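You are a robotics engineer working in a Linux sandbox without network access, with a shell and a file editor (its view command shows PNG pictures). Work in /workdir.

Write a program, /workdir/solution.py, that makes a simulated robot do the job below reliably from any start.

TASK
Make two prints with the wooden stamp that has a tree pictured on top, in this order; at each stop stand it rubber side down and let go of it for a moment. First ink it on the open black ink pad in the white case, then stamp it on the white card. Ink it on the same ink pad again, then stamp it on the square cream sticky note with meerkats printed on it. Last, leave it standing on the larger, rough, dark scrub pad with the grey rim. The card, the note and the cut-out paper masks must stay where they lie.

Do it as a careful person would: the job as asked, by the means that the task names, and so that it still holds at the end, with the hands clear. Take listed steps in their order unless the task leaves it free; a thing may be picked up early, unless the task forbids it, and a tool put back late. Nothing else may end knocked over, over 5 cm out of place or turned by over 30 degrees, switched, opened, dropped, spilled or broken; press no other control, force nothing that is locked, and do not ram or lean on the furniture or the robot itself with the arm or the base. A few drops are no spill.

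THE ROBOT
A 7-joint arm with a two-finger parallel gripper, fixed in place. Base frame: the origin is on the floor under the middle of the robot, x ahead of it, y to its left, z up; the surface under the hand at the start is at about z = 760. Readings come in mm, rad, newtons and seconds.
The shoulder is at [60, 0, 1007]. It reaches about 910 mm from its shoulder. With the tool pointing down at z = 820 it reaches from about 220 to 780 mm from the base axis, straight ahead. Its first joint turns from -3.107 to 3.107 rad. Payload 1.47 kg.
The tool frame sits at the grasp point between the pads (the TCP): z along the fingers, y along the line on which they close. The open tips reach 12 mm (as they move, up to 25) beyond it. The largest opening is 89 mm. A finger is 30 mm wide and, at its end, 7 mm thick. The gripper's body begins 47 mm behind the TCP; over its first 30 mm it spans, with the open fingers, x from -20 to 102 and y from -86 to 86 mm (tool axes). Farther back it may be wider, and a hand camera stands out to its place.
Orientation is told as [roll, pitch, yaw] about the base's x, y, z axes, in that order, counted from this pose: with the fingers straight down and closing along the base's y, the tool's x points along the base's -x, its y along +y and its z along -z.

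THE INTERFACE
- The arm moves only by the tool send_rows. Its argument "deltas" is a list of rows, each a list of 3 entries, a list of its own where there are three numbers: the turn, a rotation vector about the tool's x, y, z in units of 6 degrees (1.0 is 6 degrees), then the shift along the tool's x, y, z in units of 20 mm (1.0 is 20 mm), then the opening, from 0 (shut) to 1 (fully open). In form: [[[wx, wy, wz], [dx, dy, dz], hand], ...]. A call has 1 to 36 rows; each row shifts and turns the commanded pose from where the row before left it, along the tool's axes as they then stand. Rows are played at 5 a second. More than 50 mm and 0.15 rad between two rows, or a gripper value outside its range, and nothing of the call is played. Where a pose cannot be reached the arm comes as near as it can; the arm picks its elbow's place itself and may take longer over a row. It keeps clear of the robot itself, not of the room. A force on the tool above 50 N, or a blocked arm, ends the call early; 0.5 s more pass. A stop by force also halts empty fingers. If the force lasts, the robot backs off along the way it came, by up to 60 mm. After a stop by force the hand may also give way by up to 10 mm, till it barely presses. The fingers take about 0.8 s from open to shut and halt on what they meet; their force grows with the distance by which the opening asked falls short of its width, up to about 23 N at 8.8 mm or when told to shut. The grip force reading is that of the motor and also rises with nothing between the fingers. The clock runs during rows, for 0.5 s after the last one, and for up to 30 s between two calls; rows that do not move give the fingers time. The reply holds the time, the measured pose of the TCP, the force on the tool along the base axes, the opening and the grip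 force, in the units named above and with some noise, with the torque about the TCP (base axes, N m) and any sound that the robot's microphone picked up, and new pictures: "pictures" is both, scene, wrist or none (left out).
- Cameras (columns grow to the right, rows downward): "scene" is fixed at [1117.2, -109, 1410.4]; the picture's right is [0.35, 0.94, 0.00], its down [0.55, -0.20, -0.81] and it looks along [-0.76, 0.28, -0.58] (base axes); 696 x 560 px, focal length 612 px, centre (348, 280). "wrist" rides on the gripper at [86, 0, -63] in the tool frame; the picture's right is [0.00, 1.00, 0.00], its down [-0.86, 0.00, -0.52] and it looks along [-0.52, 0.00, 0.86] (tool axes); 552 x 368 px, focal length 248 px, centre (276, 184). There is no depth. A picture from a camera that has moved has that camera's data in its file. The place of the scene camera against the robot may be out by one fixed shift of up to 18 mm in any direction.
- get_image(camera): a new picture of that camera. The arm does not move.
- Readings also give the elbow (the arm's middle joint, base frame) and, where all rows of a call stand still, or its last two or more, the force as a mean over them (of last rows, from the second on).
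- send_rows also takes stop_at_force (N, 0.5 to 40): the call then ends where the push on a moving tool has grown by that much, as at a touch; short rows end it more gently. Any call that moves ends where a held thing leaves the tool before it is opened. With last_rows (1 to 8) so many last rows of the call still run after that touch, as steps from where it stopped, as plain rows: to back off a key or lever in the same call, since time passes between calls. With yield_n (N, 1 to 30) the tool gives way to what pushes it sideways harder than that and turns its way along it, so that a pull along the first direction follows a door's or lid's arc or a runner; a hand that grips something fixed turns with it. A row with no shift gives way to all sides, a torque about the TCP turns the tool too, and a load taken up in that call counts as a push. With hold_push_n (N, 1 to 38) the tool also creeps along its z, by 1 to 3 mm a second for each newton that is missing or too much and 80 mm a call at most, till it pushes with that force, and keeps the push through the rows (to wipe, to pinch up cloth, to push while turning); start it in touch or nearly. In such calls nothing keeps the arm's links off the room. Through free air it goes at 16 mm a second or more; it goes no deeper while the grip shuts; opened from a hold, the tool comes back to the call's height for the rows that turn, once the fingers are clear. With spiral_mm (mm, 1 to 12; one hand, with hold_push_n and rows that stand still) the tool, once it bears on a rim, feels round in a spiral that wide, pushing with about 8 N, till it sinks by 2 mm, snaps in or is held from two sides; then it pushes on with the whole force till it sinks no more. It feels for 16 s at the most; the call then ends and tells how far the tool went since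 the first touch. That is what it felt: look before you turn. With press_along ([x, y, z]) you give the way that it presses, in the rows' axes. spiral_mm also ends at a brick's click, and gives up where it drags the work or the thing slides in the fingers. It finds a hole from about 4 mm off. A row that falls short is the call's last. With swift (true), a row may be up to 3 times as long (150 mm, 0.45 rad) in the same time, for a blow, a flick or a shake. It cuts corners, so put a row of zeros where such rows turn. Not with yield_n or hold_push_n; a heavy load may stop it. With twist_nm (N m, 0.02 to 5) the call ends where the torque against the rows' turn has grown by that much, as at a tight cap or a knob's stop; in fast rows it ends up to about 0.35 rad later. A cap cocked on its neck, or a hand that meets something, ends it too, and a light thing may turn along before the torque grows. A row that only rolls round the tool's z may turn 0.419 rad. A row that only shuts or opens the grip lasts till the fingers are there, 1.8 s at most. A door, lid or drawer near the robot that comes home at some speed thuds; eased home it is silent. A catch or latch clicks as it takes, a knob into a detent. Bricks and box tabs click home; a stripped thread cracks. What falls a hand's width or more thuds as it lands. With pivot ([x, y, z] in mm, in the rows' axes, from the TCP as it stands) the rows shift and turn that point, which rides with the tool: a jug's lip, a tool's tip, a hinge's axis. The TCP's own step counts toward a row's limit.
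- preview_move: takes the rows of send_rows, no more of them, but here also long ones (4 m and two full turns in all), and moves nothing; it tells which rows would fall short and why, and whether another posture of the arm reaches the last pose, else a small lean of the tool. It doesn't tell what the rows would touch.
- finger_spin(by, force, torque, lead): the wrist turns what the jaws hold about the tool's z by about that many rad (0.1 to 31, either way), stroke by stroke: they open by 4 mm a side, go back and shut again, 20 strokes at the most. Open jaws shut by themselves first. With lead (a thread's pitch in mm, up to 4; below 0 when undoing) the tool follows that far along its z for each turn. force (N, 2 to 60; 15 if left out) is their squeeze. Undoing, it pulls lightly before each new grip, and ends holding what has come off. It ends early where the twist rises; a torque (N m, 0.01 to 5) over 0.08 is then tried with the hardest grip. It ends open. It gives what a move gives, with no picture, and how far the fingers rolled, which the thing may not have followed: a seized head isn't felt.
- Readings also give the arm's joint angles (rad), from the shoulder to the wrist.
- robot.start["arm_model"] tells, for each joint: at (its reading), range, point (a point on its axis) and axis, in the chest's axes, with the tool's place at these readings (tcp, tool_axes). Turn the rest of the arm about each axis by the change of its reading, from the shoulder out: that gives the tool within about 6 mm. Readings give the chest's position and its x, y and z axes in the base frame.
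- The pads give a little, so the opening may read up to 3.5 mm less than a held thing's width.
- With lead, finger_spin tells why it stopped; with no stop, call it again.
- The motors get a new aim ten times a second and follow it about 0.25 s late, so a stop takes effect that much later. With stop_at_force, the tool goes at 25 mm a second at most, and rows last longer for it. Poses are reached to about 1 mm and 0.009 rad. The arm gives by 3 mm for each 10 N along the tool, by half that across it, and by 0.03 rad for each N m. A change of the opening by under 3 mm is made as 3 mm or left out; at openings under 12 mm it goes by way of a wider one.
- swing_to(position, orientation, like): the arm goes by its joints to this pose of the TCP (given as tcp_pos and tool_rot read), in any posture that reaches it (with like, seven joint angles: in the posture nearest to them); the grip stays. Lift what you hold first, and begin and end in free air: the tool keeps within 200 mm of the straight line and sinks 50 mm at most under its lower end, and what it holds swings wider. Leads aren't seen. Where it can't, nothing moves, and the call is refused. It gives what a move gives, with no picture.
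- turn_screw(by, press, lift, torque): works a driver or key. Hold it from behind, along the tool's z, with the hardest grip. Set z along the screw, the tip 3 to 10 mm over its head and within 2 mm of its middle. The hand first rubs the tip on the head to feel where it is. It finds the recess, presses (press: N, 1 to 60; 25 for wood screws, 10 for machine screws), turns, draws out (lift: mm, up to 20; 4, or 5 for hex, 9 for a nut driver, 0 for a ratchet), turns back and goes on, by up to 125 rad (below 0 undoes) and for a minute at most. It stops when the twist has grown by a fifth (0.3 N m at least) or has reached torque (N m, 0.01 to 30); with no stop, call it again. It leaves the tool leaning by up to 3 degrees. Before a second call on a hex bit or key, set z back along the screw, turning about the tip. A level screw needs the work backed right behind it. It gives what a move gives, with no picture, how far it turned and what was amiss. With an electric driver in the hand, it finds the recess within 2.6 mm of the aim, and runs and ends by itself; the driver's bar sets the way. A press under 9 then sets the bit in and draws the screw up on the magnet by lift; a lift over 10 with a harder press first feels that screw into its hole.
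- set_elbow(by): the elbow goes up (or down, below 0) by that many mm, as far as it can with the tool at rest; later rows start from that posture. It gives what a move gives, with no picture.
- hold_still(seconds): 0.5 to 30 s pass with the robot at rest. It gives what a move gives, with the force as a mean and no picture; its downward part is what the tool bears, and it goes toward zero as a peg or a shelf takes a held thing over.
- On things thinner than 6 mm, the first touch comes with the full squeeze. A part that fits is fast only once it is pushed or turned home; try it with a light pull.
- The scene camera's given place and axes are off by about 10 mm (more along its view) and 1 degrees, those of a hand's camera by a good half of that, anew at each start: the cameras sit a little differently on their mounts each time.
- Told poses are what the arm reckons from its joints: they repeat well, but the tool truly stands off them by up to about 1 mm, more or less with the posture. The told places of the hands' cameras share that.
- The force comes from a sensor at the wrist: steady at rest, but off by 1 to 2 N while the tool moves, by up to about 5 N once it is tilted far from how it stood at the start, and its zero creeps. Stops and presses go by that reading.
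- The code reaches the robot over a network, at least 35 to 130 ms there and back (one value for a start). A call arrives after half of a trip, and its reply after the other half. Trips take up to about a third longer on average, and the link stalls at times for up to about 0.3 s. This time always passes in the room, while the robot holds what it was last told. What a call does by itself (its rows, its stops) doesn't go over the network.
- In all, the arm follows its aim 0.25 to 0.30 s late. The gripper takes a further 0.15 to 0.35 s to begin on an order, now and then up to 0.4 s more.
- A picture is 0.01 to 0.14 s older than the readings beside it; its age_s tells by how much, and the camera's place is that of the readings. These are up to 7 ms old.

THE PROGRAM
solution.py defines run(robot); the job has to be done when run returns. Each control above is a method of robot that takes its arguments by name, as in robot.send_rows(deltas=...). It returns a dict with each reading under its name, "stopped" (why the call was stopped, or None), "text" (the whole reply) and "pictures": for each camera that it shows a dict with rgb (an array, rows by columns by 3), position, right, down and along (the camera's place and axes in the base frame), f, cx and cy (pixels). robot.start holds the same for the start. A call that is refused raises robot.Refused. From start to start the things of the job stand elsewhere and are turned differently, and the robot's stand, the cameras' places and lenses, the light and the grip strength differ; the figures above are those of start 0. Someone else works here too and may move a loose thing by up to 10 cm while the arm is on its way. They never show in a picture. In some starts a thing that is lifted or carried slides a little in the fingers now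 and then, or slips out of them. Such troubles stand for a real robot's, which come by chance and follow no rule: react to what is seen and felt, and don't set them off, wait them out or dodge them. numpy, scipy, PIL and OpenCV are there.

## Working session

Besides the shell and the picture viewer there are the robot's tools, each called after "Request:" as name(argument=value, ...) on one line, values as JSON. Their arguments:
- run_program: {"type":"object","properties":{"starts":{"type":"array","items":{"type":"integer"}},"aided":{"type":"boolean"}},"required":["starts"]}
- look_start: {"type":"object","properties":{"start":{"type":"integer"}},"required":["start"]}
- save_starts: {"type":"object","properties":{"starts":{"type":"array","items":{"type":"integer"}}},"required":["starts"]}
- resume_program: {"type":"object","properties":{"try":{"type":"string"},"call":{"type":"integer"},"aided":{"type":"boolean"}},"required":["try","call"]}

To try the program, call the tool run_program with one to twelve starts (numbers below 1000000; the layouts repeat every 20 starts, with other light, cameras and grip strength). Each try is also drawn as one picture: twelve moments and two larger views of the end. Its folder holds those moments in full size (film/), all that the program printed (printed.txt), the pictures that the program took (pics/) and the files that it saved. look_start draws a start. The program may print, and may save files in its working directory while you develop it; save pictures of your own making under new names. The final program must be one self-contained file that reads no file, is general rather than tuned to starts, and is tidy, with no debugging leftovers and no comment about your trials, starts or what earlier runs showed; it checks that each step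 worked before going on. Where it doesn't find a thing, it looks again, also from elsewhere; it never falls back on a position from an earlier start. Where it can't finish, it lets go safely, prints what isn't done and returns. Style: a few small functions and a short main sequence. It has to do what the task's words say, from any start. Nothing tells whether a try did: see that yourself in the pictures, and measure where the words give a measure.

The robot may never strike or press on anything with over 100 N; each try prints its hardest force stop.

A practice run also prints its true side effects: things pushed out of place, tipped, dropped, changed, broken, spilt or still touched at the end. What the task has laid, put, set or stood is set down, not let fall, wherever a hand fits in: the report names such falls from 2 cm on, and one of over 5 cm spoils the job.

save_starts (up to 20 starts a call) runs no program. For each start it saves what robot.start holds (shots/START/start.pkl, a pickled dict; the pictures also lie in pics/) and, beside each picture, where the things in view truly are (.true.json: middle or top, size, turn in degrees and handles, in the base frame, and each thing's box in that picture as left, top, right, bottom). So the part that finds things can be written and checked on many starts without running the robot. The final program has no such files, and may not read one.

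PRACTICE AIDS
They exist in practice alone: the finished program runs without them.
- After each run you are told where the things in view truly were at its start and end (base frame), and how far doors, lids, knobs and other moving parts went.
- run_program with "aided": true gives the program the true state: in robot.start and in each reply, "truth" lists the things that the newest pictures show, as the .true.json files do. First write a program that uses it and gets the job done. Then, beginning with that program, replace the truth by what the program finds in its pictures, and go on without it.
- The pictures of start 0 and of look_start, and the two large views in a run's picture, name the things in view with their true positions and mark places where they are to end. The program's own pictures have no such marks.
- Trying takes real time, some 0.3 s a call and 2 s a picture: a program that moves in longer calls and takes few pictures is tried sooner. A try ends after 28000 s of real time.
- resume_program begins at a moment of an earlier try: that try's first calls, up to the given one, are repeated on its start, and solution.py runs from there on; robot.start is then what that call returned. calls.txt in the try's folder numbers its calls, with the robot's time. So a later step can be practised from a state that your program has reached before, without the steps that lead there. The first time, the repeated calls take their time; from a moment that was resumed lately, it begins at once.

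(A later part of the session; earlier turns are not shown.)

View /workdir/v/sc0.png

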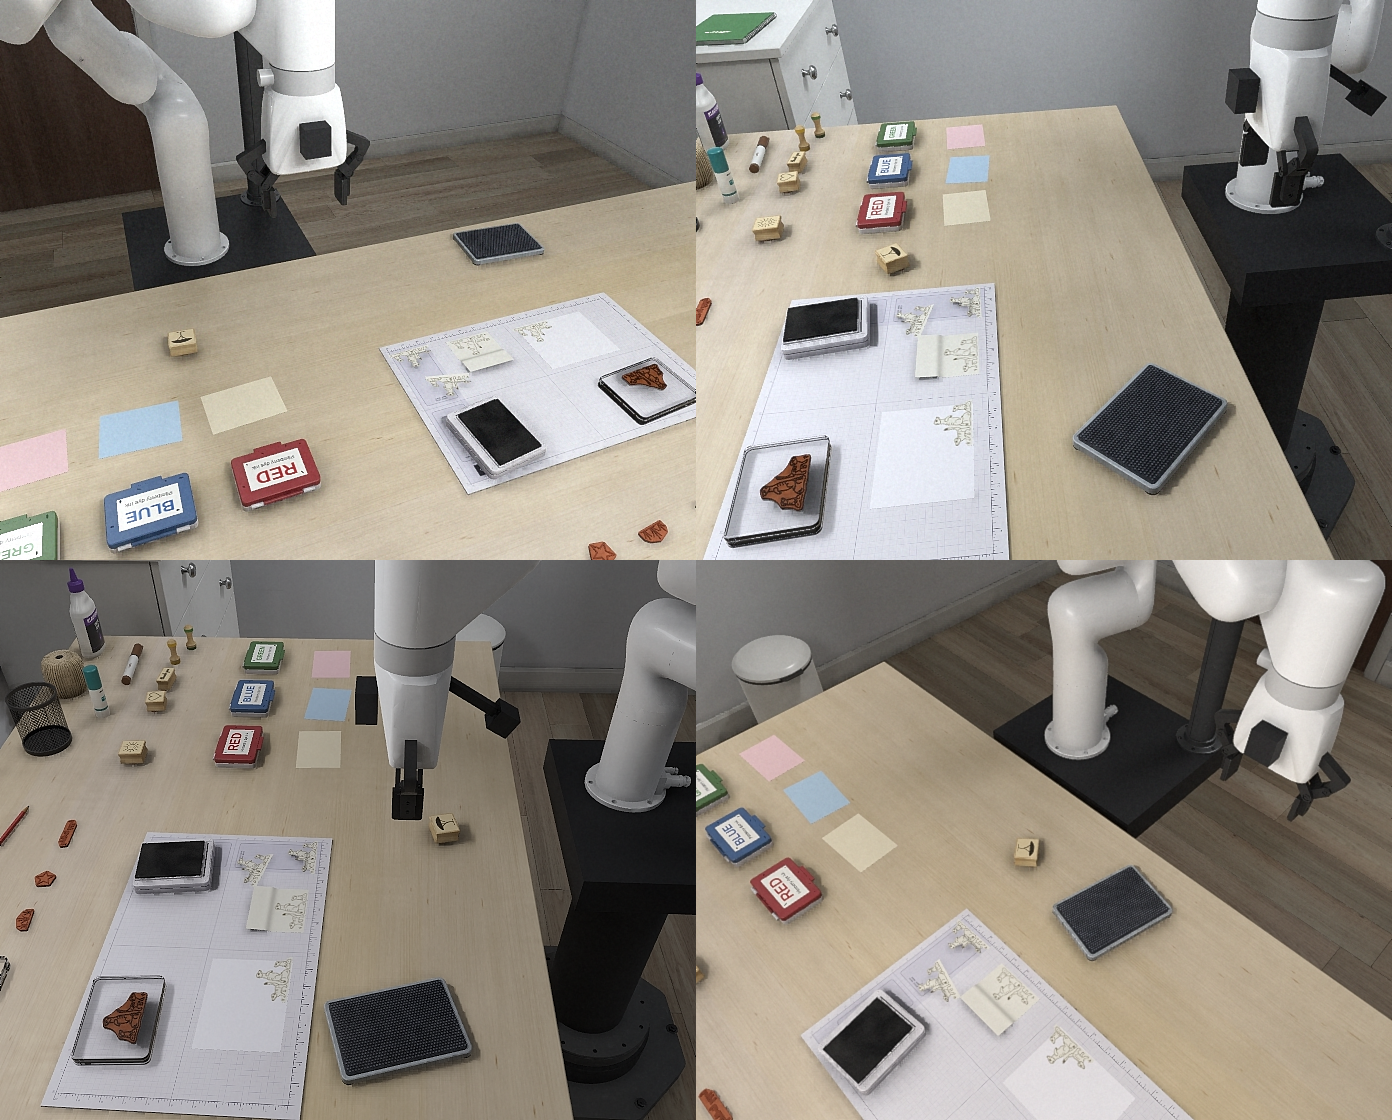

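View /workdir/v/sc4.png

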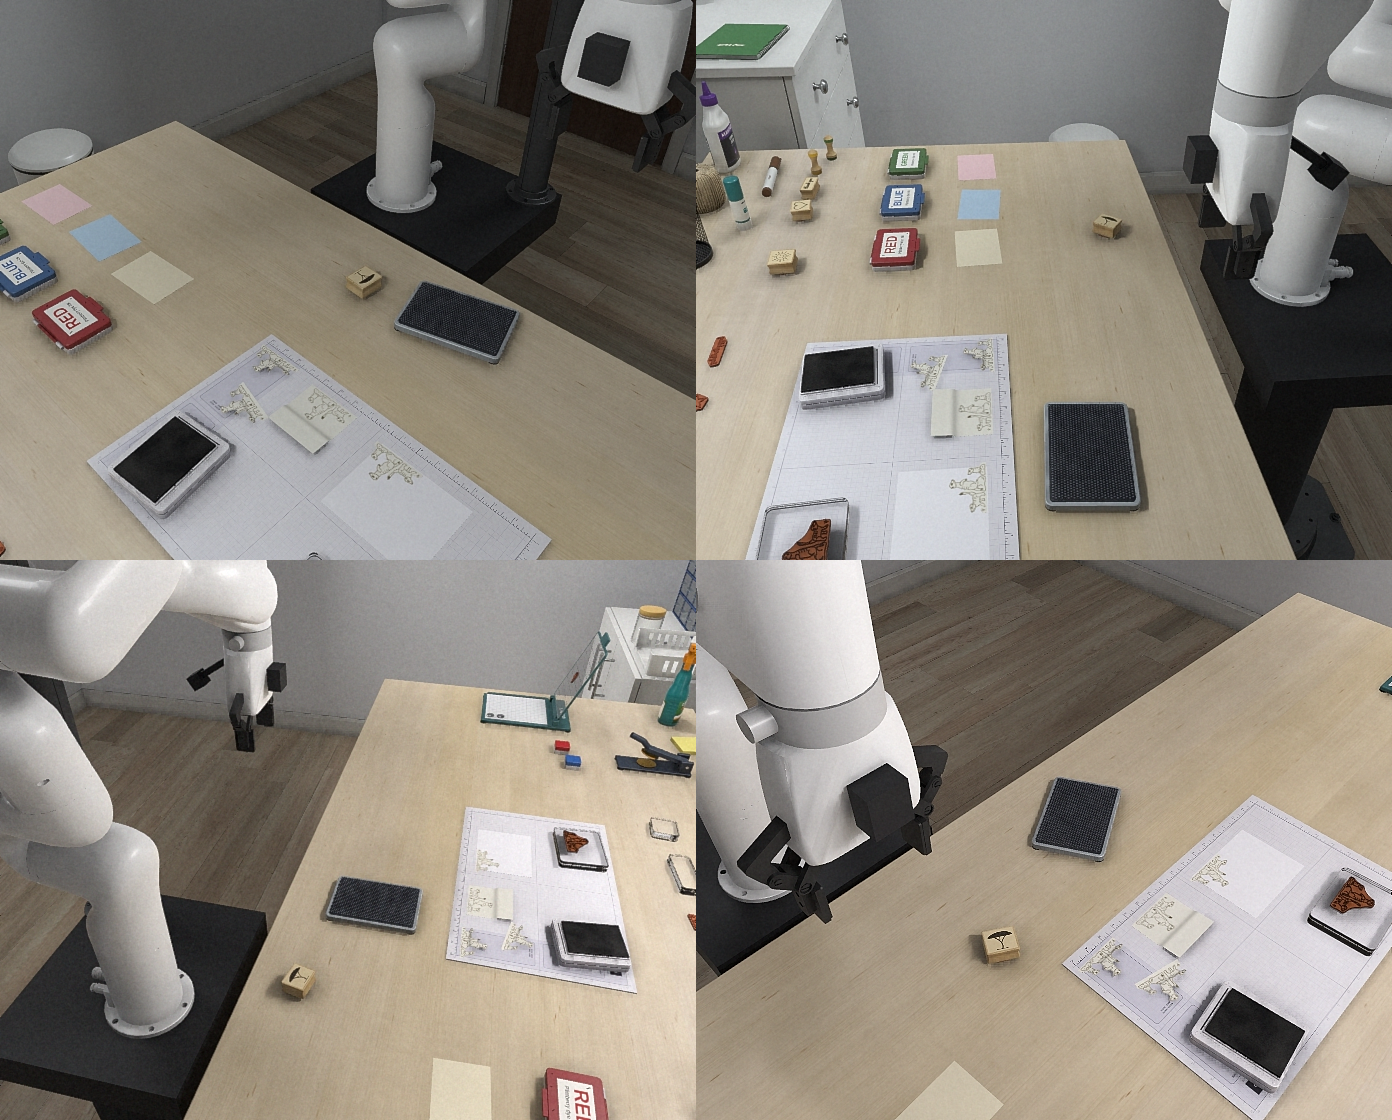

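View /workdir/v/sc12.png

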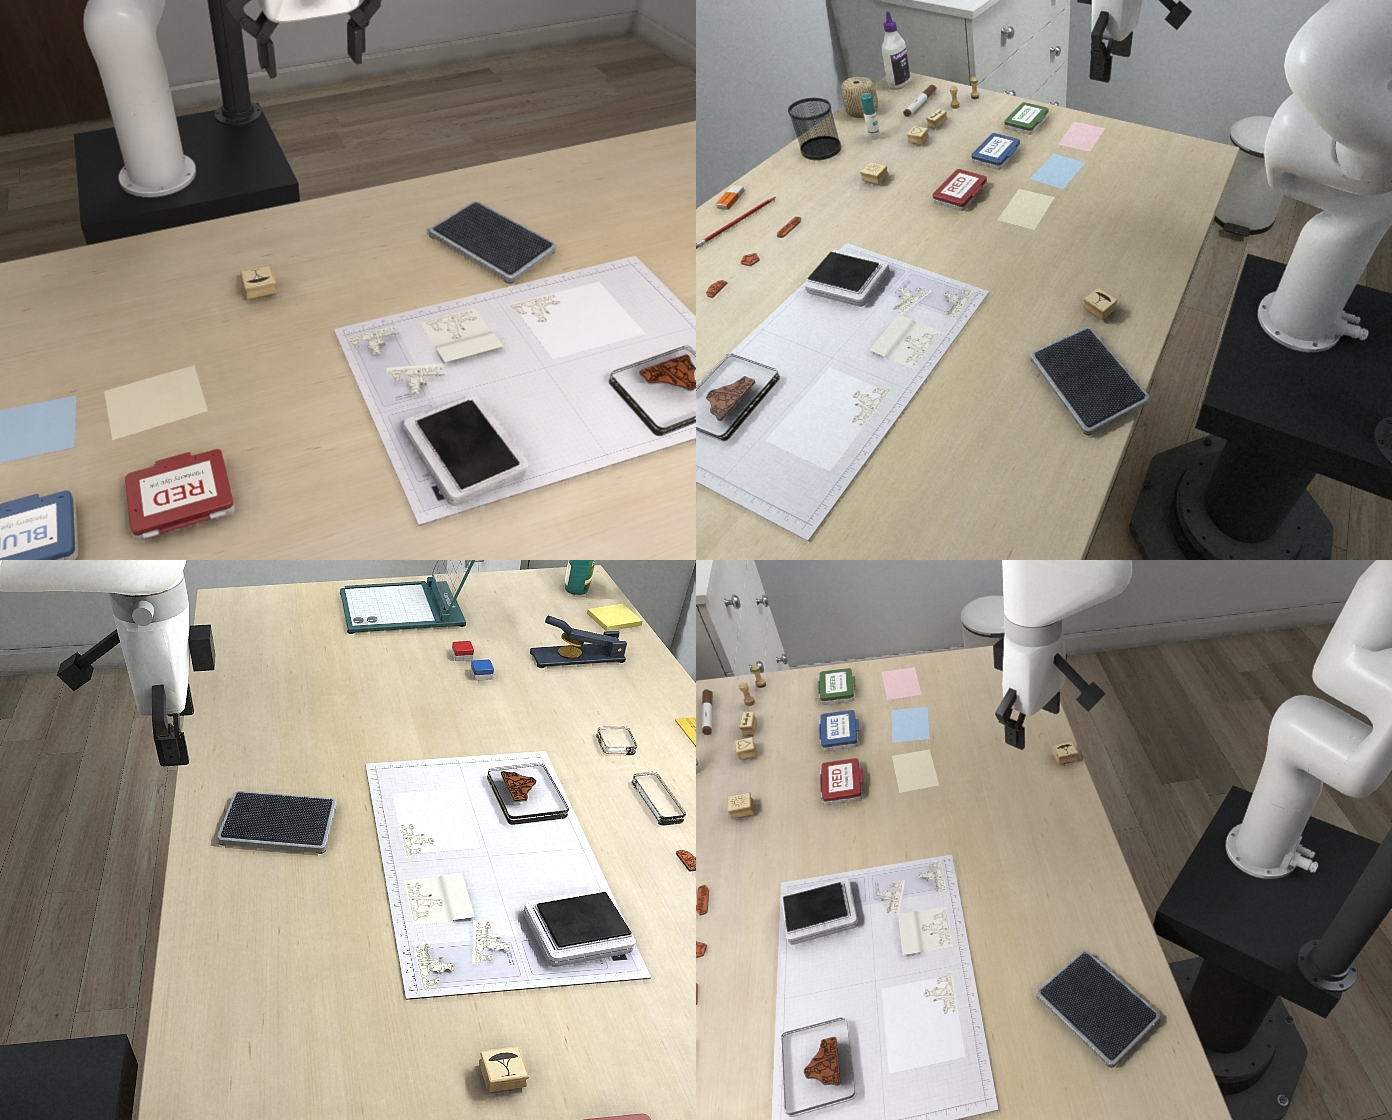

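View /workdir/v/sc16.png

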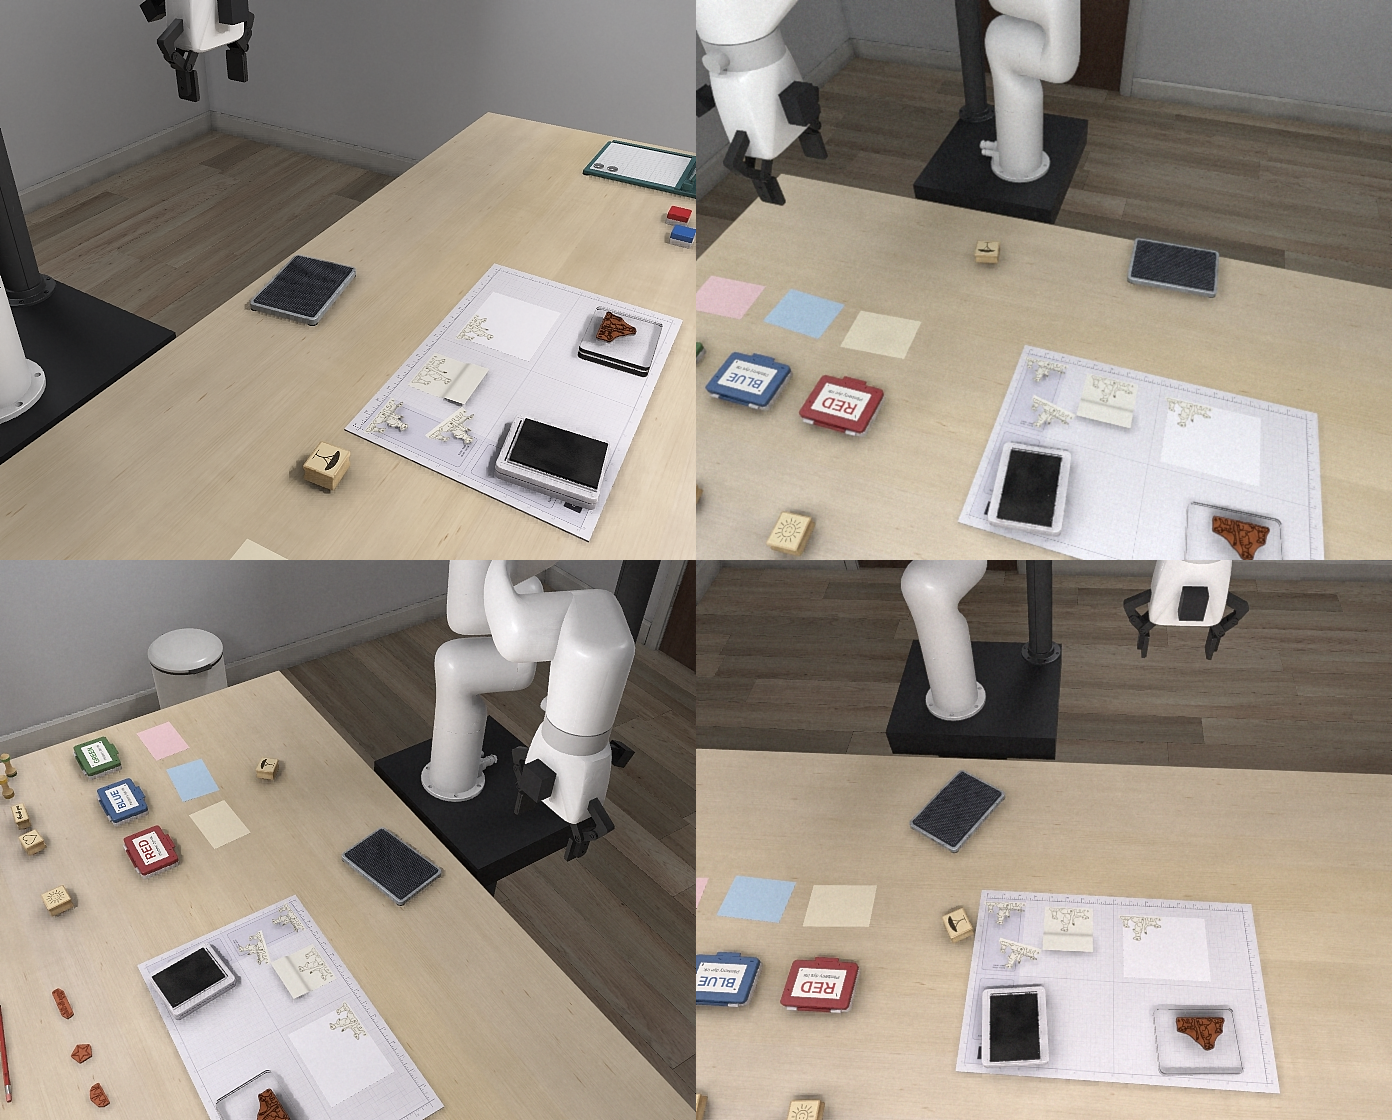

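```bash
cd /workdir; cat > kin.py <<'EOF'
import pickle, numpy as np
from scipy.spatial.transform import Rotation as Rot
from scipy.optimize import least_squares
R0=np.diag([-1.,1,-1])
def fk(m,q):
    R=np.eye(3); t=np.zeros(3)
    for a,p,d in zip(m['axis'],m['point'],np.array(q)-m['at']):
        r=Rot.from_rotvec(np.array(a)/np.linalg.norm(a)*d).as_matrix(); p=np.array(p)
        t=t+R@(p-r@p); R=R@r
    return R@m['tcp']+t+[0,0,1007], R@np.array(m['tool_axes']).T
if __name__=='__main__':
    for s in range(20):
        st=pickle.load(open(f'shots/{s}/start.pkl','rb'))
        w=st['pictures']['wrist']; R=Rot.from_euler('xyz',st['tool_rot']).as_matrix()@R0
        print(s, st['joint angles'], st['elbow'], np.round(R.T@(np.array(w['position'])-st['tcp_pos']),1), np.round(R.T@w['along'],3), np.round(R.T@w['right'],3))
    m=pickle.load(open('shots/0/start.pkl','rb'))['arm_model']
    p,R=fk(m,[0,0,0,1.2,0,1.2,0]); print(p.round(),R.round(2))
    lo,hi=np.array(m['range']).T
    for z in (790,810,850,950,1050):
      out=[]
      for tilt in (0,10,15,20,25,30):
        Rt=Rot.from_euler('y',-tilt,degrees=True).as_matrix()@Rot.from_euler('z',180,degrees=True).as_matrix()@R0
        def ok(r):
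            def res(x):
                p,R=fk(m,[0,x[0],0,x[1],0,x[2],0])
                return [p[0]-r,p[2]-z,300*Rot.from_matrix(R@Rt.T).as_rotvec()[1]]
            o=least_squares(res,[0.3,1.2,1],bounds=(lo[[1,3,5]],hi[[1,3,5]]))
            return o.cost<0.5,o.x
        rs=[r for r in range(150,950,10) if ok(r)[0]]
        out.append((tilt,rs[0]-60,rs[-1]-60))
      print(z,out)
EOF
python3 kin.py
```

```text
0 [1.593, -0.665, -1.004, 2.143, -0.553, 1.422, -2.351] [108.0, -158.0, 1255.0] [ 85.8   0.2 -64.1] [-0.517 -0.001  0.856] [-0.001  1.     0.   ]
1 [1.173, -0.363, -0.017, 2.419, -0.007, 1.086, -1.983] [38.9, -51.0, 1299.8] [ 85.5  -0.1 -64.4] [-0.517 -0.     0.856] [-0.001  1.     0.   ]
2 [0.686, 0.038, 0.04, 1.89, -0.002, 1.213, -2.416] [108.1, 42.0, 1298.0] [ 85.8  -0.1 -63.8] [-0.518  0.     0.856] [ 0.  1. -0.]
3 [1.258, -0.129, 0.03, 2.115, 0.003, 1.154, -1.854] [63.0, 13.9, 1304.1] [ 85.7  -0.4 -64.2] [-0.519  0.001  0.855] [-0.001  1.    -0.001]
4 [1.129, -0.147, 0.01, 1.902, 0.002, 1.384, -2.002] [62.9, 9.0, 1305.0] [ 86.1  -0.4 -64.3] [-0.517 -0.001  0.856] [-0.     1.     0.001]
5 [0.827, -0.463, 0.002, 2.374, 0.002, 1.23, -2.311] [3.0, -62.0, 1292.9] [ 84.3  -0.1 -60.5] [-0.519 -0.001  0.855] [0.    1.    0.001]
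6 [1.442, -0.293, 0.007, 2.255, 0.002, 1.18, -1.693] [55.1, -34.0, 1302.9] [ 85.5  -0.2 -64.7] [-0.516 -0.     0.856] [0.    1.    0.001]
7 [1.309, -0.826, -0.93, 2.066, -0.632, 1.632, -2.616] [51.0, -198.0, 1229.0] [ 86.    0.3 -64.5] [-0.517  0.     0.856] [ 0.  1. -0.]
8 [1.054, -0.264, 0.038, 2.03, 0.01, 1.375, -2.051] [45.9, -20.9, 1304.0] [ 86.4  -0.1 -64.2] [-0.518 -0.001  0.856] [-0.001  1.     0.001]
9 [1.178, -0.407, 0.037, 2.412, 0.016, 1.136, -1.936] [32.0, -62.1, 1297.2] [ 86.4   0.5 -64.5] [-0.517 -0.     0.856] [0.001 1.    0.001]
10 [0.555, 0.024, 0.08, 1.885, -0.002, 1.234, -2.503] [108.0, 35.1, 1298.9] [ 85.8  -0.3 -64.5] [-0.518  0.     0.856] [0.001 1.    0.   ]
11 [1.583, -0.745, -1.136, 2.187, -0.679, 1.377, -2.412] [110.0, -182.0, 1237.0] [ 86.6  -0.2 -64.1] [-0.518  0.001  0.856] [ 0.  1. -0.]
12 [1.286, -0.379, -0.651, 2.054, -0.23, 1.398, -2.431] [71.0, -75.1, 1295.2] [ 86.4   0.6 -64. ] [-0.516  0.     0.857] [-0.  1. -0.]
13 [-1.766, -0.754, 1.061, 2.032, 0.641, 1.543, 2.272] [140.1, 170.0, 1237.9] [ 85.9   0.4 -63.9] [-0.516  0.001  0.857] [-0.     1.    -0.001]
14 [1.189, 0.065, 0.003, 1.936, 0.0, 1.141, -1.95] [86.1, 65.8, 1296.0] [ 85.4  -0.5 -64.5] [-0.518  0.003  0.855] [ 0.003  1.    -0.002]
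15 [1.257, -0.312, -0.703, 2.19, -0.215, 1.199, -2.485] [76.1, -60.1, 1297.9] [ 85.8   0.3 -64.4] [-0.518 -0.001  0.856] [0.001 1.    0.001]
16 [1.37, -0.344, -0.007, 2.143, -0.002, 1.344, -1.777] [51.0, -48.0, 1300.9] [ 86.   -0.7 -64.4] [-0.517  0.     0.856] [0.002 1.    0.001]
17 [-1.81, 0.124, -0.03, 1.66, 0.003, 1.358, 1.3] [37.1, -85.1, 1290.9] [ 86.8  -0.2 -64.4] [-0.516 -0.001  0.856] [-0.002  1.     0.   ]
18 [1.133, -0.126, 0.023, 1.929, 0.003, 1.339, -1.988] [65.2, 14.1, 1304.0] [ 86.1  -0.7 -64.4] [-0.518 -0.001  0.855] [-0.     1.     0.001]
19 [1.131, -0.129, 0.01, 2.004, 0.0, 1.265, -2.002] [66.1, 13.0, 1304.0] [ 86.8  -0.2 -64.1] [-0.518 -0.     0.856] [-0.001  1.    -0.   ]
[ 626.    0. 1366.] [[ 0.74  0.    0.68]
 [ 0.   -1.    0.  ]
 [ 0.68 -0.   -0.74]]
790 [(0, 210, 720), (10, 250, 760), (15, 280, 780), (20, 290, 800), (25, 310, 820), (30, 320, 830)]
810 [(0, 200, 720), (10, 250, 760), (15, 270, 780), (20, 290, 800), (25, 310, 820), (30, 330, 830)]
850 [(0, 180, 710), (10, 230, 760), (15, 260, 780), (20, 280, 800), (25, 310, 820), (30, 330, 830)]
950 [(0, 90, 690), (10, 90, 740), (15, 110, 760), (20, 140, 780), (25, 170, 800), (30, 250, 820)]
1050 [(0, 90, 650), (10, 90, 700), (15, 90, 730), (20, 90, 750), (25, 90, 770), (30, 90, 800)]
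```

View /workdir/v/sc8.png

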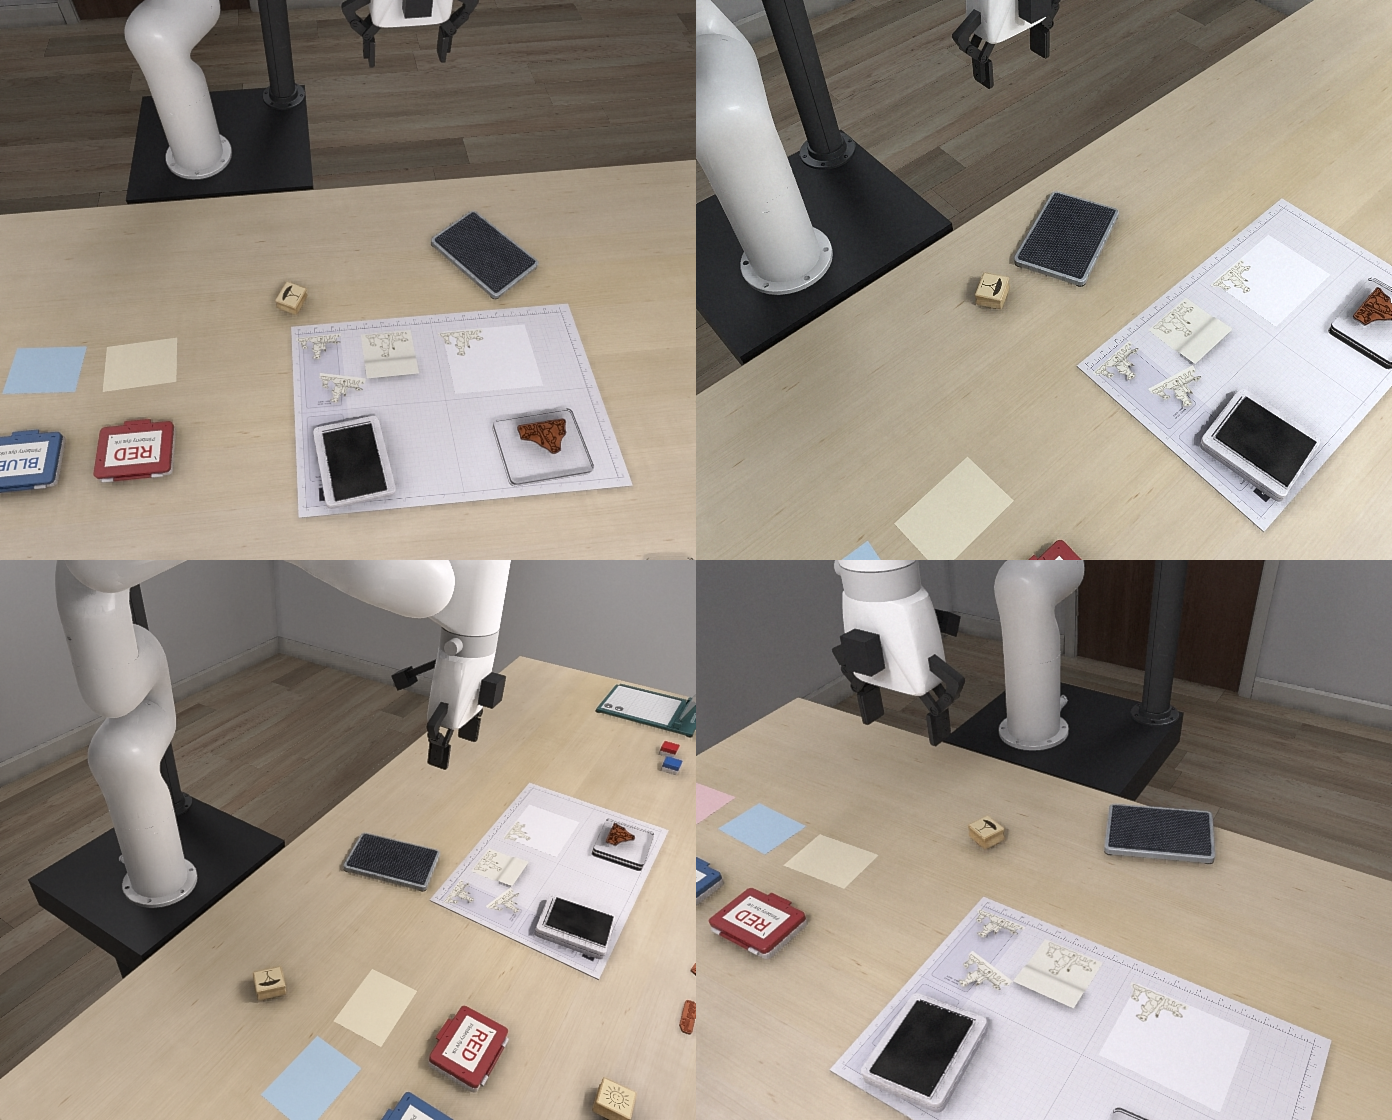

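```bash
cd /workdir; cat > lib0.py <<'EOF'
import numpy as np, pickle, json, cv2
from scipy.spatial.transform import Rotation as Rot
R0=np.diag([-1.,1,-1]); SH=np.array([60.,0])
def axes(h,lean):
    return Rot.from_euler('yz',[-lean,h]).as_matrix()@np.diag([1.,-1,-1])
def az(p): return np.arctan2(p[1]-SH[1],p[0]-SH[0])
class Arm:
    def __init__(s,robot): s.r=robot; s.st=robot.start; s.hand=1.0; s.log=[]
    @property
    def p(s): return np.array(s.st['tcp_pos'])
    @property
    def R(s): return Rot.from_euler('xyz',s.st['tool_rot']).as_matrix()@R0
    def rows(s,way,step=40):
        p,R=s.p,s.R; out=[]
        for q,Q in way:
            Q=R if Q is None else Q
            w=Rot.from_matrix(R.T@Q).as_rotvec(); d=np.array(q)-p
            n=max(1,int(np.ceil(max(np.linalg.norm(d)/step,np.linalg.norm(w)/0.13))))
            for i in range(n):
                out.append([list(np.degrees(w/n)/6),list(R.T@d/n/20),s.hand]); R=R@Rot.from_rotvec(w/n).as_matrix()
            p=np.array(q,float)
        return out
    def send(s,rows,**k):
        s.st=s.r.send_rows(deltas=rows,**k); return s.st
    def go(s,q,Q=None,step=40,**k):
        return s.send(s.rows([(q,Q)],step),**k)
    def grip(s,mm,**k):
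        s.hand=mm/89; return s.send([[[0,0,0],[0,0,0],s.hand]]*2,**k)
    def swing(s,q,Q):
        e=Rot.from_matrix(Q@R0.T).as_euler('xyz')
        s.st=s.r.swing_to(position=list(map(float,q)),orientation=list(e),like=[float(az(q)),0,0,2,0,1.2,0]); return s.st
    def show(s,t):
        st=s.st; print(t,'|',st['time'],st['tcp_pos'],st['tool_rot'],'F',st['ft_force'],st['ft_torque'],'w',st['gripper_width'],st['gripper_force'],st['stopped'])
EOF
cat lib0.py > solution.py; cat >> solution.py <<'EOF'
def run(robot):
    a=Arm(robot); T={t['name']:t for t in robot.start['truth']}
    print(list(T))
    S=np.array(T['wooden tree stamp']['centre']); L=np.radians(15)
    print(a.swing([S[0],S[1],950],axes(az(S),0))['text'])
    print(robot.preview_move(deltas=a.rows([([950,0,800],None)],200)))
    print(robot.preview_move(deltas=a.rows([([500,0,800],None)],200)))
    h=np.radians(T['wooden tree stamp']['yaw']); h+=np.round((az(S)-h)/(np.pi/2))*np.pi/2
    for z in (900,830):
        a.go([S[0],S[1],z],axes(h,L),pictures='wrist'); a.show('stamp')
    for n in ('black ink pad','white stamped card','stamped sticky note','stamp scrub pad'):
        P=np.array(T[n]['centre']); u=np.array([np.cos(az(P)),np.sin(az(P)),0])
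        q=P-30*u; 
        a.go([q[0],q[1],900],axes(az(P),L),pictures='wrist'); a.show(n)
        q=P-55*u; 
        a.go([q[0],q[1],835],axes(az(P),L),pictures='wrist'); a.show(n)
    a.go([S[0],S[1],850],axes(h,L)); a.show('back')
    print(a.go([S[0],S[1],792],axes(h,L),step=15,pictures='both',stop_at_force=5)['text'])
    print(a.grip(0,pictures='both')['text'])
    a.go([S[0],S[1],832],pictures='both'); a.show('lift')
    a.go([S[0],S[1],780],step=10,stop_at_force=4,pictures='both'); print(a.st['text'])
    a.send([[[0,0,0],[0,0,0],a.hand]]*3); a.show('still')
    a.send([[[0,0,0],[0,0,0],a.hand]]*3); a.show('still')
    a.grip(60,pictures='both'); a.show('open')
    a.go([S[0],S[1],900],pictures='both'); a.show('up')
EOF
```

```text
(no output)
```

Request:
run_program(starts=[0], aided=true)

```text
start 0: the program ran to its end; ended at 39 s after 22 calls; force stops 0; side effects: none; picture: runs/002_start0/film.png
truly, at the start (base frame, mm): wooden tree stamp middle [372.0, -71.0, 772.0], turned -95.0 degrees; black ink pad middle [693.0, 288.0, 777.0], turned -84.0 degrees; white stamped card middle [559.0, 505.0, 763.0], its own corners [[508.0, 569.0, 763.0], [508.0, 442.0, 763.0], [610.0, 442.0, 763.0], [610.0, 569.0, 763.0]], 100% lying open; stamped sticky note middle [538.0, 357.0, 765.0], its own corners [[500.0, 395.0, 763.0], [501.0, 319.0, 763.0], [576.0, 319.0, 768.0], [575.0, 395.0, 768.0]], 100% lying open; stamp scrub pad middle [279.0, 553.0, 767.0], turned -94.0 degrees; cream card middle [515.0, -10.0, 760.0], its own corners [[475.0, 40.0, 760.0], [481.0, -64.0, 760.0], [555.0, -61.0, 760.0], [549.0, 44.0, 760.0]], 100% lying open; curled spare mask middle [510.0, 255.0, 764.0], its own corners [[495.0, 289.0, 763.0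], [496.0, 221.0, 763.0], [534.0, 243.0, 767.0], [537.0, 254.0, 767.0]], 100% lying open; curled spare mask middle [581.0, 281.0, 764.0], its own corners [[574.0, 318.0, 764.0], [558.0, 253.0, 764.0], [603.0, 264.0, 766.0], [608.0, 274.0, 766.0]], 100% lying open; lid of the red ink pad middle [647.0, 0.0, 777.0], turned to -0.0 degrees (shut 0.0, open 170.0); red ink pad middle [650.0, 0.0, 767.0], turned -90.0 degrees; blue card middle [510.0, -150.0, 760.0], its own corners [[477.0, -95.0, 760.0], [469.0, -200.0, 760.0], [543.0, -205.0, 760.0], [551.0, -100.0, 760.0]], 100% lying open; ink pad lid middle [693.0, 288.0, 767.0], turned -84.0 degrees; lid of the blue ink pad middle [647.0, -150.0, 777.0], turned to -0.0 degrees (shut 0.0, open 170.0); blue ink pad middle [650.0, -150.0, 767.0], turned -90.0 degrees; grid paper pad middle [617.0, 429.0, 761.0], turned -90.0 degrees; flat meerkat mask middle [524.0, 469.0, 764.0], its own corners [[510.0, 503.0, 764.0], [510.0, 435.0, 763.0], [549.0, 457.0, 764.0], [551.0, 468.0, 764.0]], 100% lying open
truly, at the end (base frame, mm): wooden tree stamp middle [372.0, -72.0, 772.0], turned -95.0 degrees; black ink pad middle [693.0, 288.0, 777.0], turned -84.0 degrees; white stamped card middle [559.0, 505.0, 763.0], its own corners [[508.0, 569.0, 763.0], [508.0, 442.0, 763.0], [610.0, 442.0, 763.0], [610.0, 569.0, 763.0]], 100% lying open; stamped sticky note middle [538.0, 357.0, 765.0], its own corners [[500.0, 395.0, 763.0], [501.0, 319.0, 763.0], [576.0, 319.0, 768.0], [575.0, 395.0, 768.0]], 100% lying open; stamp scrub pad middle [279.0, 553.0, 767.0], turned -94.0 degrees; cream card middle [515.0, -10.0, 760.0], its own corners [[475.0, 40.0, 760.0], [481.0, -64.0, 760.0], [555.0, -61.0, 760.0], [549.0, 44.0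, 760.0]], 100% lying open; blue card middle [510.0, -150.0, 760.0], its own corners [[477.0, -95.0, 760.0], [469.0, -200.0, 760.0], [543.0, -205.0, 760.0], [551.0, -100.0, 760.0]], 100% lying open; pink card middle [515.0, -295.0, 760.0], its own corners [[476.0, -244.0, 760.0], [480.0, -349.0, 760.0], [554.0, -346.0, 760.0], [550.0, -241.0, 760.0]], 100% lying open; lid of the red ink pad middle [647.0, 0.0, 777.0], turned to -0.0 degrees (shut 0.0, open 170.0); lid of the blue ink pad middle [647.0, -150.0, 777.0], turned to -0.0 degrees (shut 0.0, open 170.0); red ink pad middle [650.0, 0.0, 767.0], turned -90.0 degrees; blue ink pad middle [650.0, -150.0, 767.0], turned -90.0 degrees; lid of the green ink pad middle [647.0, -300.0, 777.0], turned to -0.0 degrees (shut 0.0, open 170.0); curled spare mask middle [510.0, 255.0, 764.0], its own corners [[495.0, 289.0, 763.0], [496.0, 221.0, 763.0], [534.0, 243.0, 767.0], [537.0, 254.0, 767.0]], 100% lying open; green ink pad middle [650.0, -300.0, 767.0], turned -90.0 degrees; curled spare mask middle [581.0, 281.0, 764.0], its own corners [[574.0, 318.0, 764.0], [558.0, 253.0, 764.0], [603.0, 264.0, 766.0], [608.0, 274.0, 766.0]], 100% lying open
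truly, parts that move: lid of the red ink pad turns from 0 (shut) to 170 (open) degrees: -0 at the start, -0 to -0 on the way, -0 at the end; lid of the blue ink pad turns from 0 (shut) to 170 (open) degrees: -0 at the start, -0 to -0 on the way, -0 at the end; lid of the green ink pad turns from 0 (shut) to 170 (open) degrees: -0 at the start, -0 to -0 on the way, -0 at the end
stamped sticky note | 16.8 [494.7, 324.6, 834.7] [0.0, 0.26, -2.501] F [-0.5, -0.3, 0.1] [0.03, -0.06, 0.0] w 88.8 0.0 None
stamp scrub pad | 19.8 [268.2, 523.5, 900.4] [0.0, 0.262, -1.948] F [0.1, -0.4, -0.2] [0.07, 0.0, 0.0] w 88.8 0.1 None
stamp scrub pad | 20.8 [258.3, 502.7, 835.5] [0.0, 0.262, -1.946] F [-0.5, -0.2, 0.1] [0.02, -0.1, -0.02] w 88.8 0.0 None
back | 25.2 [372.1, -70.5, 850.6] [0.005, 0.264, 3.056] F [-0.7, -0.3, 0.2] [0.01, -0.1, 0.04] w 88.8 0.2 None
time: 28.1
tcp_pos: [372.0, -71.5, 791.8]
tool_rot: [-0.002, 0.256, 3.054]
ft_force: [-0.1, -0.5, 0.0]
ft_torque: [0.04, -0.02, 0.02]
gripper_width: 88.8
gripper_force: 0.1
joint angles: [-0.086, -0.209, -0.154, 2.988, 0.072, 0.106, -0.223]
elbow: [48.9, -6.9, 1304.1]
joints allow a turn about the tool's z of: [4.014, -3.84]
chest position: [-0.2, 0.1, 1007.0]
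chest axes: [[1.0, 0.0, -0.0001], [0.0, 1.0, 0.0], [0.0001, 0.0, 1.0]]
time: 29.9
tcp_pos: [371.9, -71.0, 792.3]
tool_rot: [0.0, 0.258, 3.054]
ft_force: [-0.4, -0.7, 0.1]
mean force: [-0.42, -0.69, 0.09]
ft_torque: [0.07, -0.05, 0.04]
gripper_width: 40.5
gripper_force: 22.3
joint angles: [-0.087, -0.213, -0.15, 2.99, 0.07, 0.108, -0.22]
elbow: [47.9, -7.0, 1304.0]
joints allow a turn about the tool's z of: [4.014, -3.84]
chest position: [-0.2, 0.1, 1007.0]
chest axes: [[1.0, 0.0, 0.0], [0.0, 1.0, 0.0], [0.0, 0.0, 1.0]]
lift | 31.5 [372.7, -71.3, 832.1] [-0.002, 0.258, 3.054] F [-0.4, -0.4, -0.3] [0.04, -0.06, 0.02] w 40.5 23.0 None
time: 34.1
tcp_pos: [372.3, -71.6, 791.9]
tool_rot: [0.0, 0.258, 3.054]
ft_force: [-0.1, -0.6, -0.2]
ft_torque: [0.05, -0.02, 0.03]
gripper_width: 40.5
gripper_force: 22.9
joint angles: [-0.086, -0.209, -0.154, 2.986, 0.072, 0.108, -0.223]
elbow: [49.1, -6.9, 1303.9]
joints allow a turn about the tool's z of: [4.014, -3.84]
chest position: [-0.2, 0.1, 1007.0]
chest axes: [[1.0, 0.0, 0.0], [0.0, 1.0, 0.0], [0.0, 0.0, 1.0]]
stopped in row 6: the force on the tool changed by as much as was asked; the commanded pose now lies on the row's line, as far along as the tool got
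still | 35.3 [372.5, -71.6, 791.9] [0.0, 0.258, 3.054] F [-0.1, -0.6, -0.5] [0.05, -0.02, 0.03] w 40.5 22.5 None
still | 36.5 [372.5, -71.6, 791.9] [0.0, 0.258, 3.054] F [-0.2, -0.6, -0.5] [0.06, -0.03, 0.03] w 40.5 22.8 None
open | 37.9 [372.5, -71.6, 791.9] [0.0, 0.258, 3.054] F [0.0, -0.7, -0.3] [0.07, -0.01, 0.04] w 59.6 0.1 None
up | 39.1 [371.2, -71.2, 899.3] [0.0, 0.258, 3.054] F [-0.4, -0.1, -0.6] [-0.01, -0.08, 0.02] w 59.6 0.0 None
```

```bash
cd /workdir; head -c 3500 runs/002_start0/printed.txt; ls runs/002_start0 runs/002_start0/pics | tr '\n' ' '; cat > mont.py <<'EOF'
import sys, cv2, numpy as np
out,cols,scale=sys.argv[1],int(sys.argv[2]),float(sys.argv[3])
ims=[cv2.resize(cv2.imread(f),None,fx=scale,fy=scale,interpolation=cv2.INTER_AREA if scale<1 else cv2.INTER_CUBIC) for f in sys.argv[4:]]
H=max(i.shape[0] for i in ims); W=max(i.shape[1] for i in ims)
ims=[cv2.copyMakeBorder(i,0,H-i.shape[0],0,W-i.shape[1],0) for i in ims]
while len(ims)%cols: ims.append(np.zeros_like(ims[0]))
cv2.imwrite(out,np.vstack([np.hstack(ims[i:i+cols]) for i in range(0,len(ims),cols)]))
EOF
python3 mont.py v/a.png 3 1 $(ls runs/002_start0/pics/*wrist.png | head -15)
```

```text
['wooden tree stamp', 'black ink pad', 'white stamped card', 'stamped sticky note', 'stamp scrub pad', 'cream card', 'curled spare mask', 'lid of the red ink pad', 'red ink pad', 'blue card', 'ink pad lid', 'lid of the blue ink pad', 'blue ink pad', 'grid paper pad', 'flat meerkat mask']
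time: 3.4
tcp_pos: [372.1, -71.3, 950.2]
tool_rot: [0.0, -0.002, 2.916]
ft_force: [-0.1, -0.3, 0.3]
ft_torque: [0.04, -0.03, 0.0]
gripper_width: 88.8
gripper_force: 0.0
joint angles: [-0.216, -0.501, -0.007, 2.559, -0.003, 1.084, 0.005]
elbow: [-32.0, 19.9, 1289.1]
chest position: [-0.2, 0.1, 1007.0]
chest axes: [[1.0, 0.0, 0.0], [0.0, 1.0, 0.0], [0.0, 0.0, 1.0]]
{'stopped': None, 'text': 'would fall short: row 3, 4 (row 3: the arm is stretched; short by 27.0 mm and 0.0 rad; no clear posture reaches the last pose from here)', 'would fall short': 'row 3, 4 (row 3: the arm is stretched; short by 27.0 mm and 0.0 rad; no clear posture reaches the last pose from here)', 'truth': [{'name': 'wooden tree stamp', 'centre': [372.0, -71.0, 772.0], 'size': [40.0, 36.0, 25.0], 'yaw': -95.0, 'tilt': 0, 'foot_top_z': [760.0, 785.0]}, {'name': 'black ink pad', 'centre': [693.0, 288.0, 777.0], 'size': [91.0, 104.0, 18.0], 'yaw': -84.0, 'tilt': 0, 'foot_top_z': [768.0, 786.0]}, {'name': 'white stamped card', 'centre': [559.0, 505.0, 763.0], 'corners': [[610.0, 442.0, 763.0], [610.0, 569.0, 763.0], [508.0, 569.0, 763.0], [508.0, 442.0, 763.0]], 'top_z': 763.0, 'own_corners': [[508.0, 569.0, 763.0], [508.0, 442.0, 763.0], [610.0, 442.0, 763.0], [610.0, 569.0, 763.0]], 'lies_open': 1.0}, {'name': 'stamped sticky note', 'centre': [538.0, 357.0, 765.0], 'corners': [[576.0, 319.0, 768.0], [575.0, 395.0, 768.0], [500.0, 395.0, 763.0], [501.0, 319.0, 763.0]], 'top_z': 768.0, 'own_corners': [[500.0, 395.0, 763.0], [501.0, 319.0, 763.0], [576.0, 319.0, 768.0], [575.0, 395.0, 768.0]], 'lies_open': 1.0}, {'name': 'stamp scrub pad', 'centre': [279.0, 553.0, 767.0], 'size': [150.0, 105.0, 14.0], 'yaw': -94.0, 'tilt': 0, 'foot_top_z': [760.0, 774.0]}, {'name': 'cream card', 'centre': [515.0, -10.0, 760.0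], 'corners': [[555.0, -61.0, 760.0], [549.0, 44.0, 760.0], [475.0, 40.0, 760.0], [481.0, -64.0, 760.0]], 'top_z': 760.0, 'own_corners': [[475.0, 40.0, 760.0], [481.0, -64.0, 760.0], [555.0, -61.0, 760.0], [549.0, 44.0, 760.0]], 'lies_open': 1.0}, {'name': 'blue card', 'centre': [510.0, -150.0, 760.0], 'corners': [[551.0, -100.0, 760.0], [477.0, -95.0, 760.0], [469.0, -200.0, 760.0], [543.0, -205.0, 760.0]], 'top_z': 760.0, 'own_corners': [[477.0, -95.0, 760.0], [469.0, -200.0, 760.0], [543.0, -205.0, 760.0], [551.0, -100.0, 760.0]], 'lies_open': 1.0}, {'name': 'pink card', 'centre': [515.0, -295.0, 760.0], 'corners': [[554.0, -346.0, 760.0], [550.0, -241.0, 760.0], [476.0, -244.0, 760.0], [480.0, -349.0, 760.0]], 'top_z': 760.0, 'own_corners': [[476.0, -244.0, 760.0], [480.0, -349.0, 760.0], [554.0, -346.0, 760.0], [550.0, -241.0, 760.0]], 'lies_open': 1.0}, {'name': 'lid of the red ink pad', 'centre': [647.0, 0.0, 777.0], 'handles': [[613.0, 0.0, 777.0]], 'moves': 'turns', 'axis': [0.0, 1.0, 0.0], 'pivot': [686.0, 0.0, 770.0], 'now': -0.0, 'shut_open': [0.0, 170.0]}, {'name': 'lid of the blue ink pad', 'centre': [647.0, -150.0, 777.0], 'handles': [[613.0, -150.0, 777.0]], 'moves': 'turns', 'axis': [0.0, 1.0, 0.0], 'pivot': [686.0, -150.0, 770.0], 'now': -0.0, 'shut_open': [0.0, 170.0]}, {'name': 'red ink pad', 'centre': [650.0, 0.0, 767.0], 'size': [98.0, 68.0, 15.0], 'yaw': -90.0, 'truns/002_start0: calls.txt film film.png pics printed.txt solution.py  runs/002_start0/pics: 000_scene.json 000_scene.png 000_wrist.json 000_wrist.png 004_wrist.json 004_wrist.png 005_wrist.json 005_wrist.png 007_wrist.json 007_wrist.png 008_wrist.json 008_wrist.png 009_wrist.json 009_wrist.png 011_wrist.json 011_wrist.png 012_wrist.json 012_wrist.png 013_wrist.json 013_wrist.png 014_wrist.json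 014_wrist.png 016_wrist.json 016_wrist.png 019_scene.json 019_scene.png 019_wrist.json 019_wrist.png 020_scene.json 020_scene.png 020_wrist.json 020_wrist.png 021_scene.json 021_scene.png 021_wrist.json 021_wrist.png 022_scene.json 022_scene.png 022_wrist.json 022_wrist.png 025_scene.json 025_scene.png 025_wrist.json 025_wrist.png 026_scene.json 026_scene.png 026_wrist.json 026_wrist.png 
```

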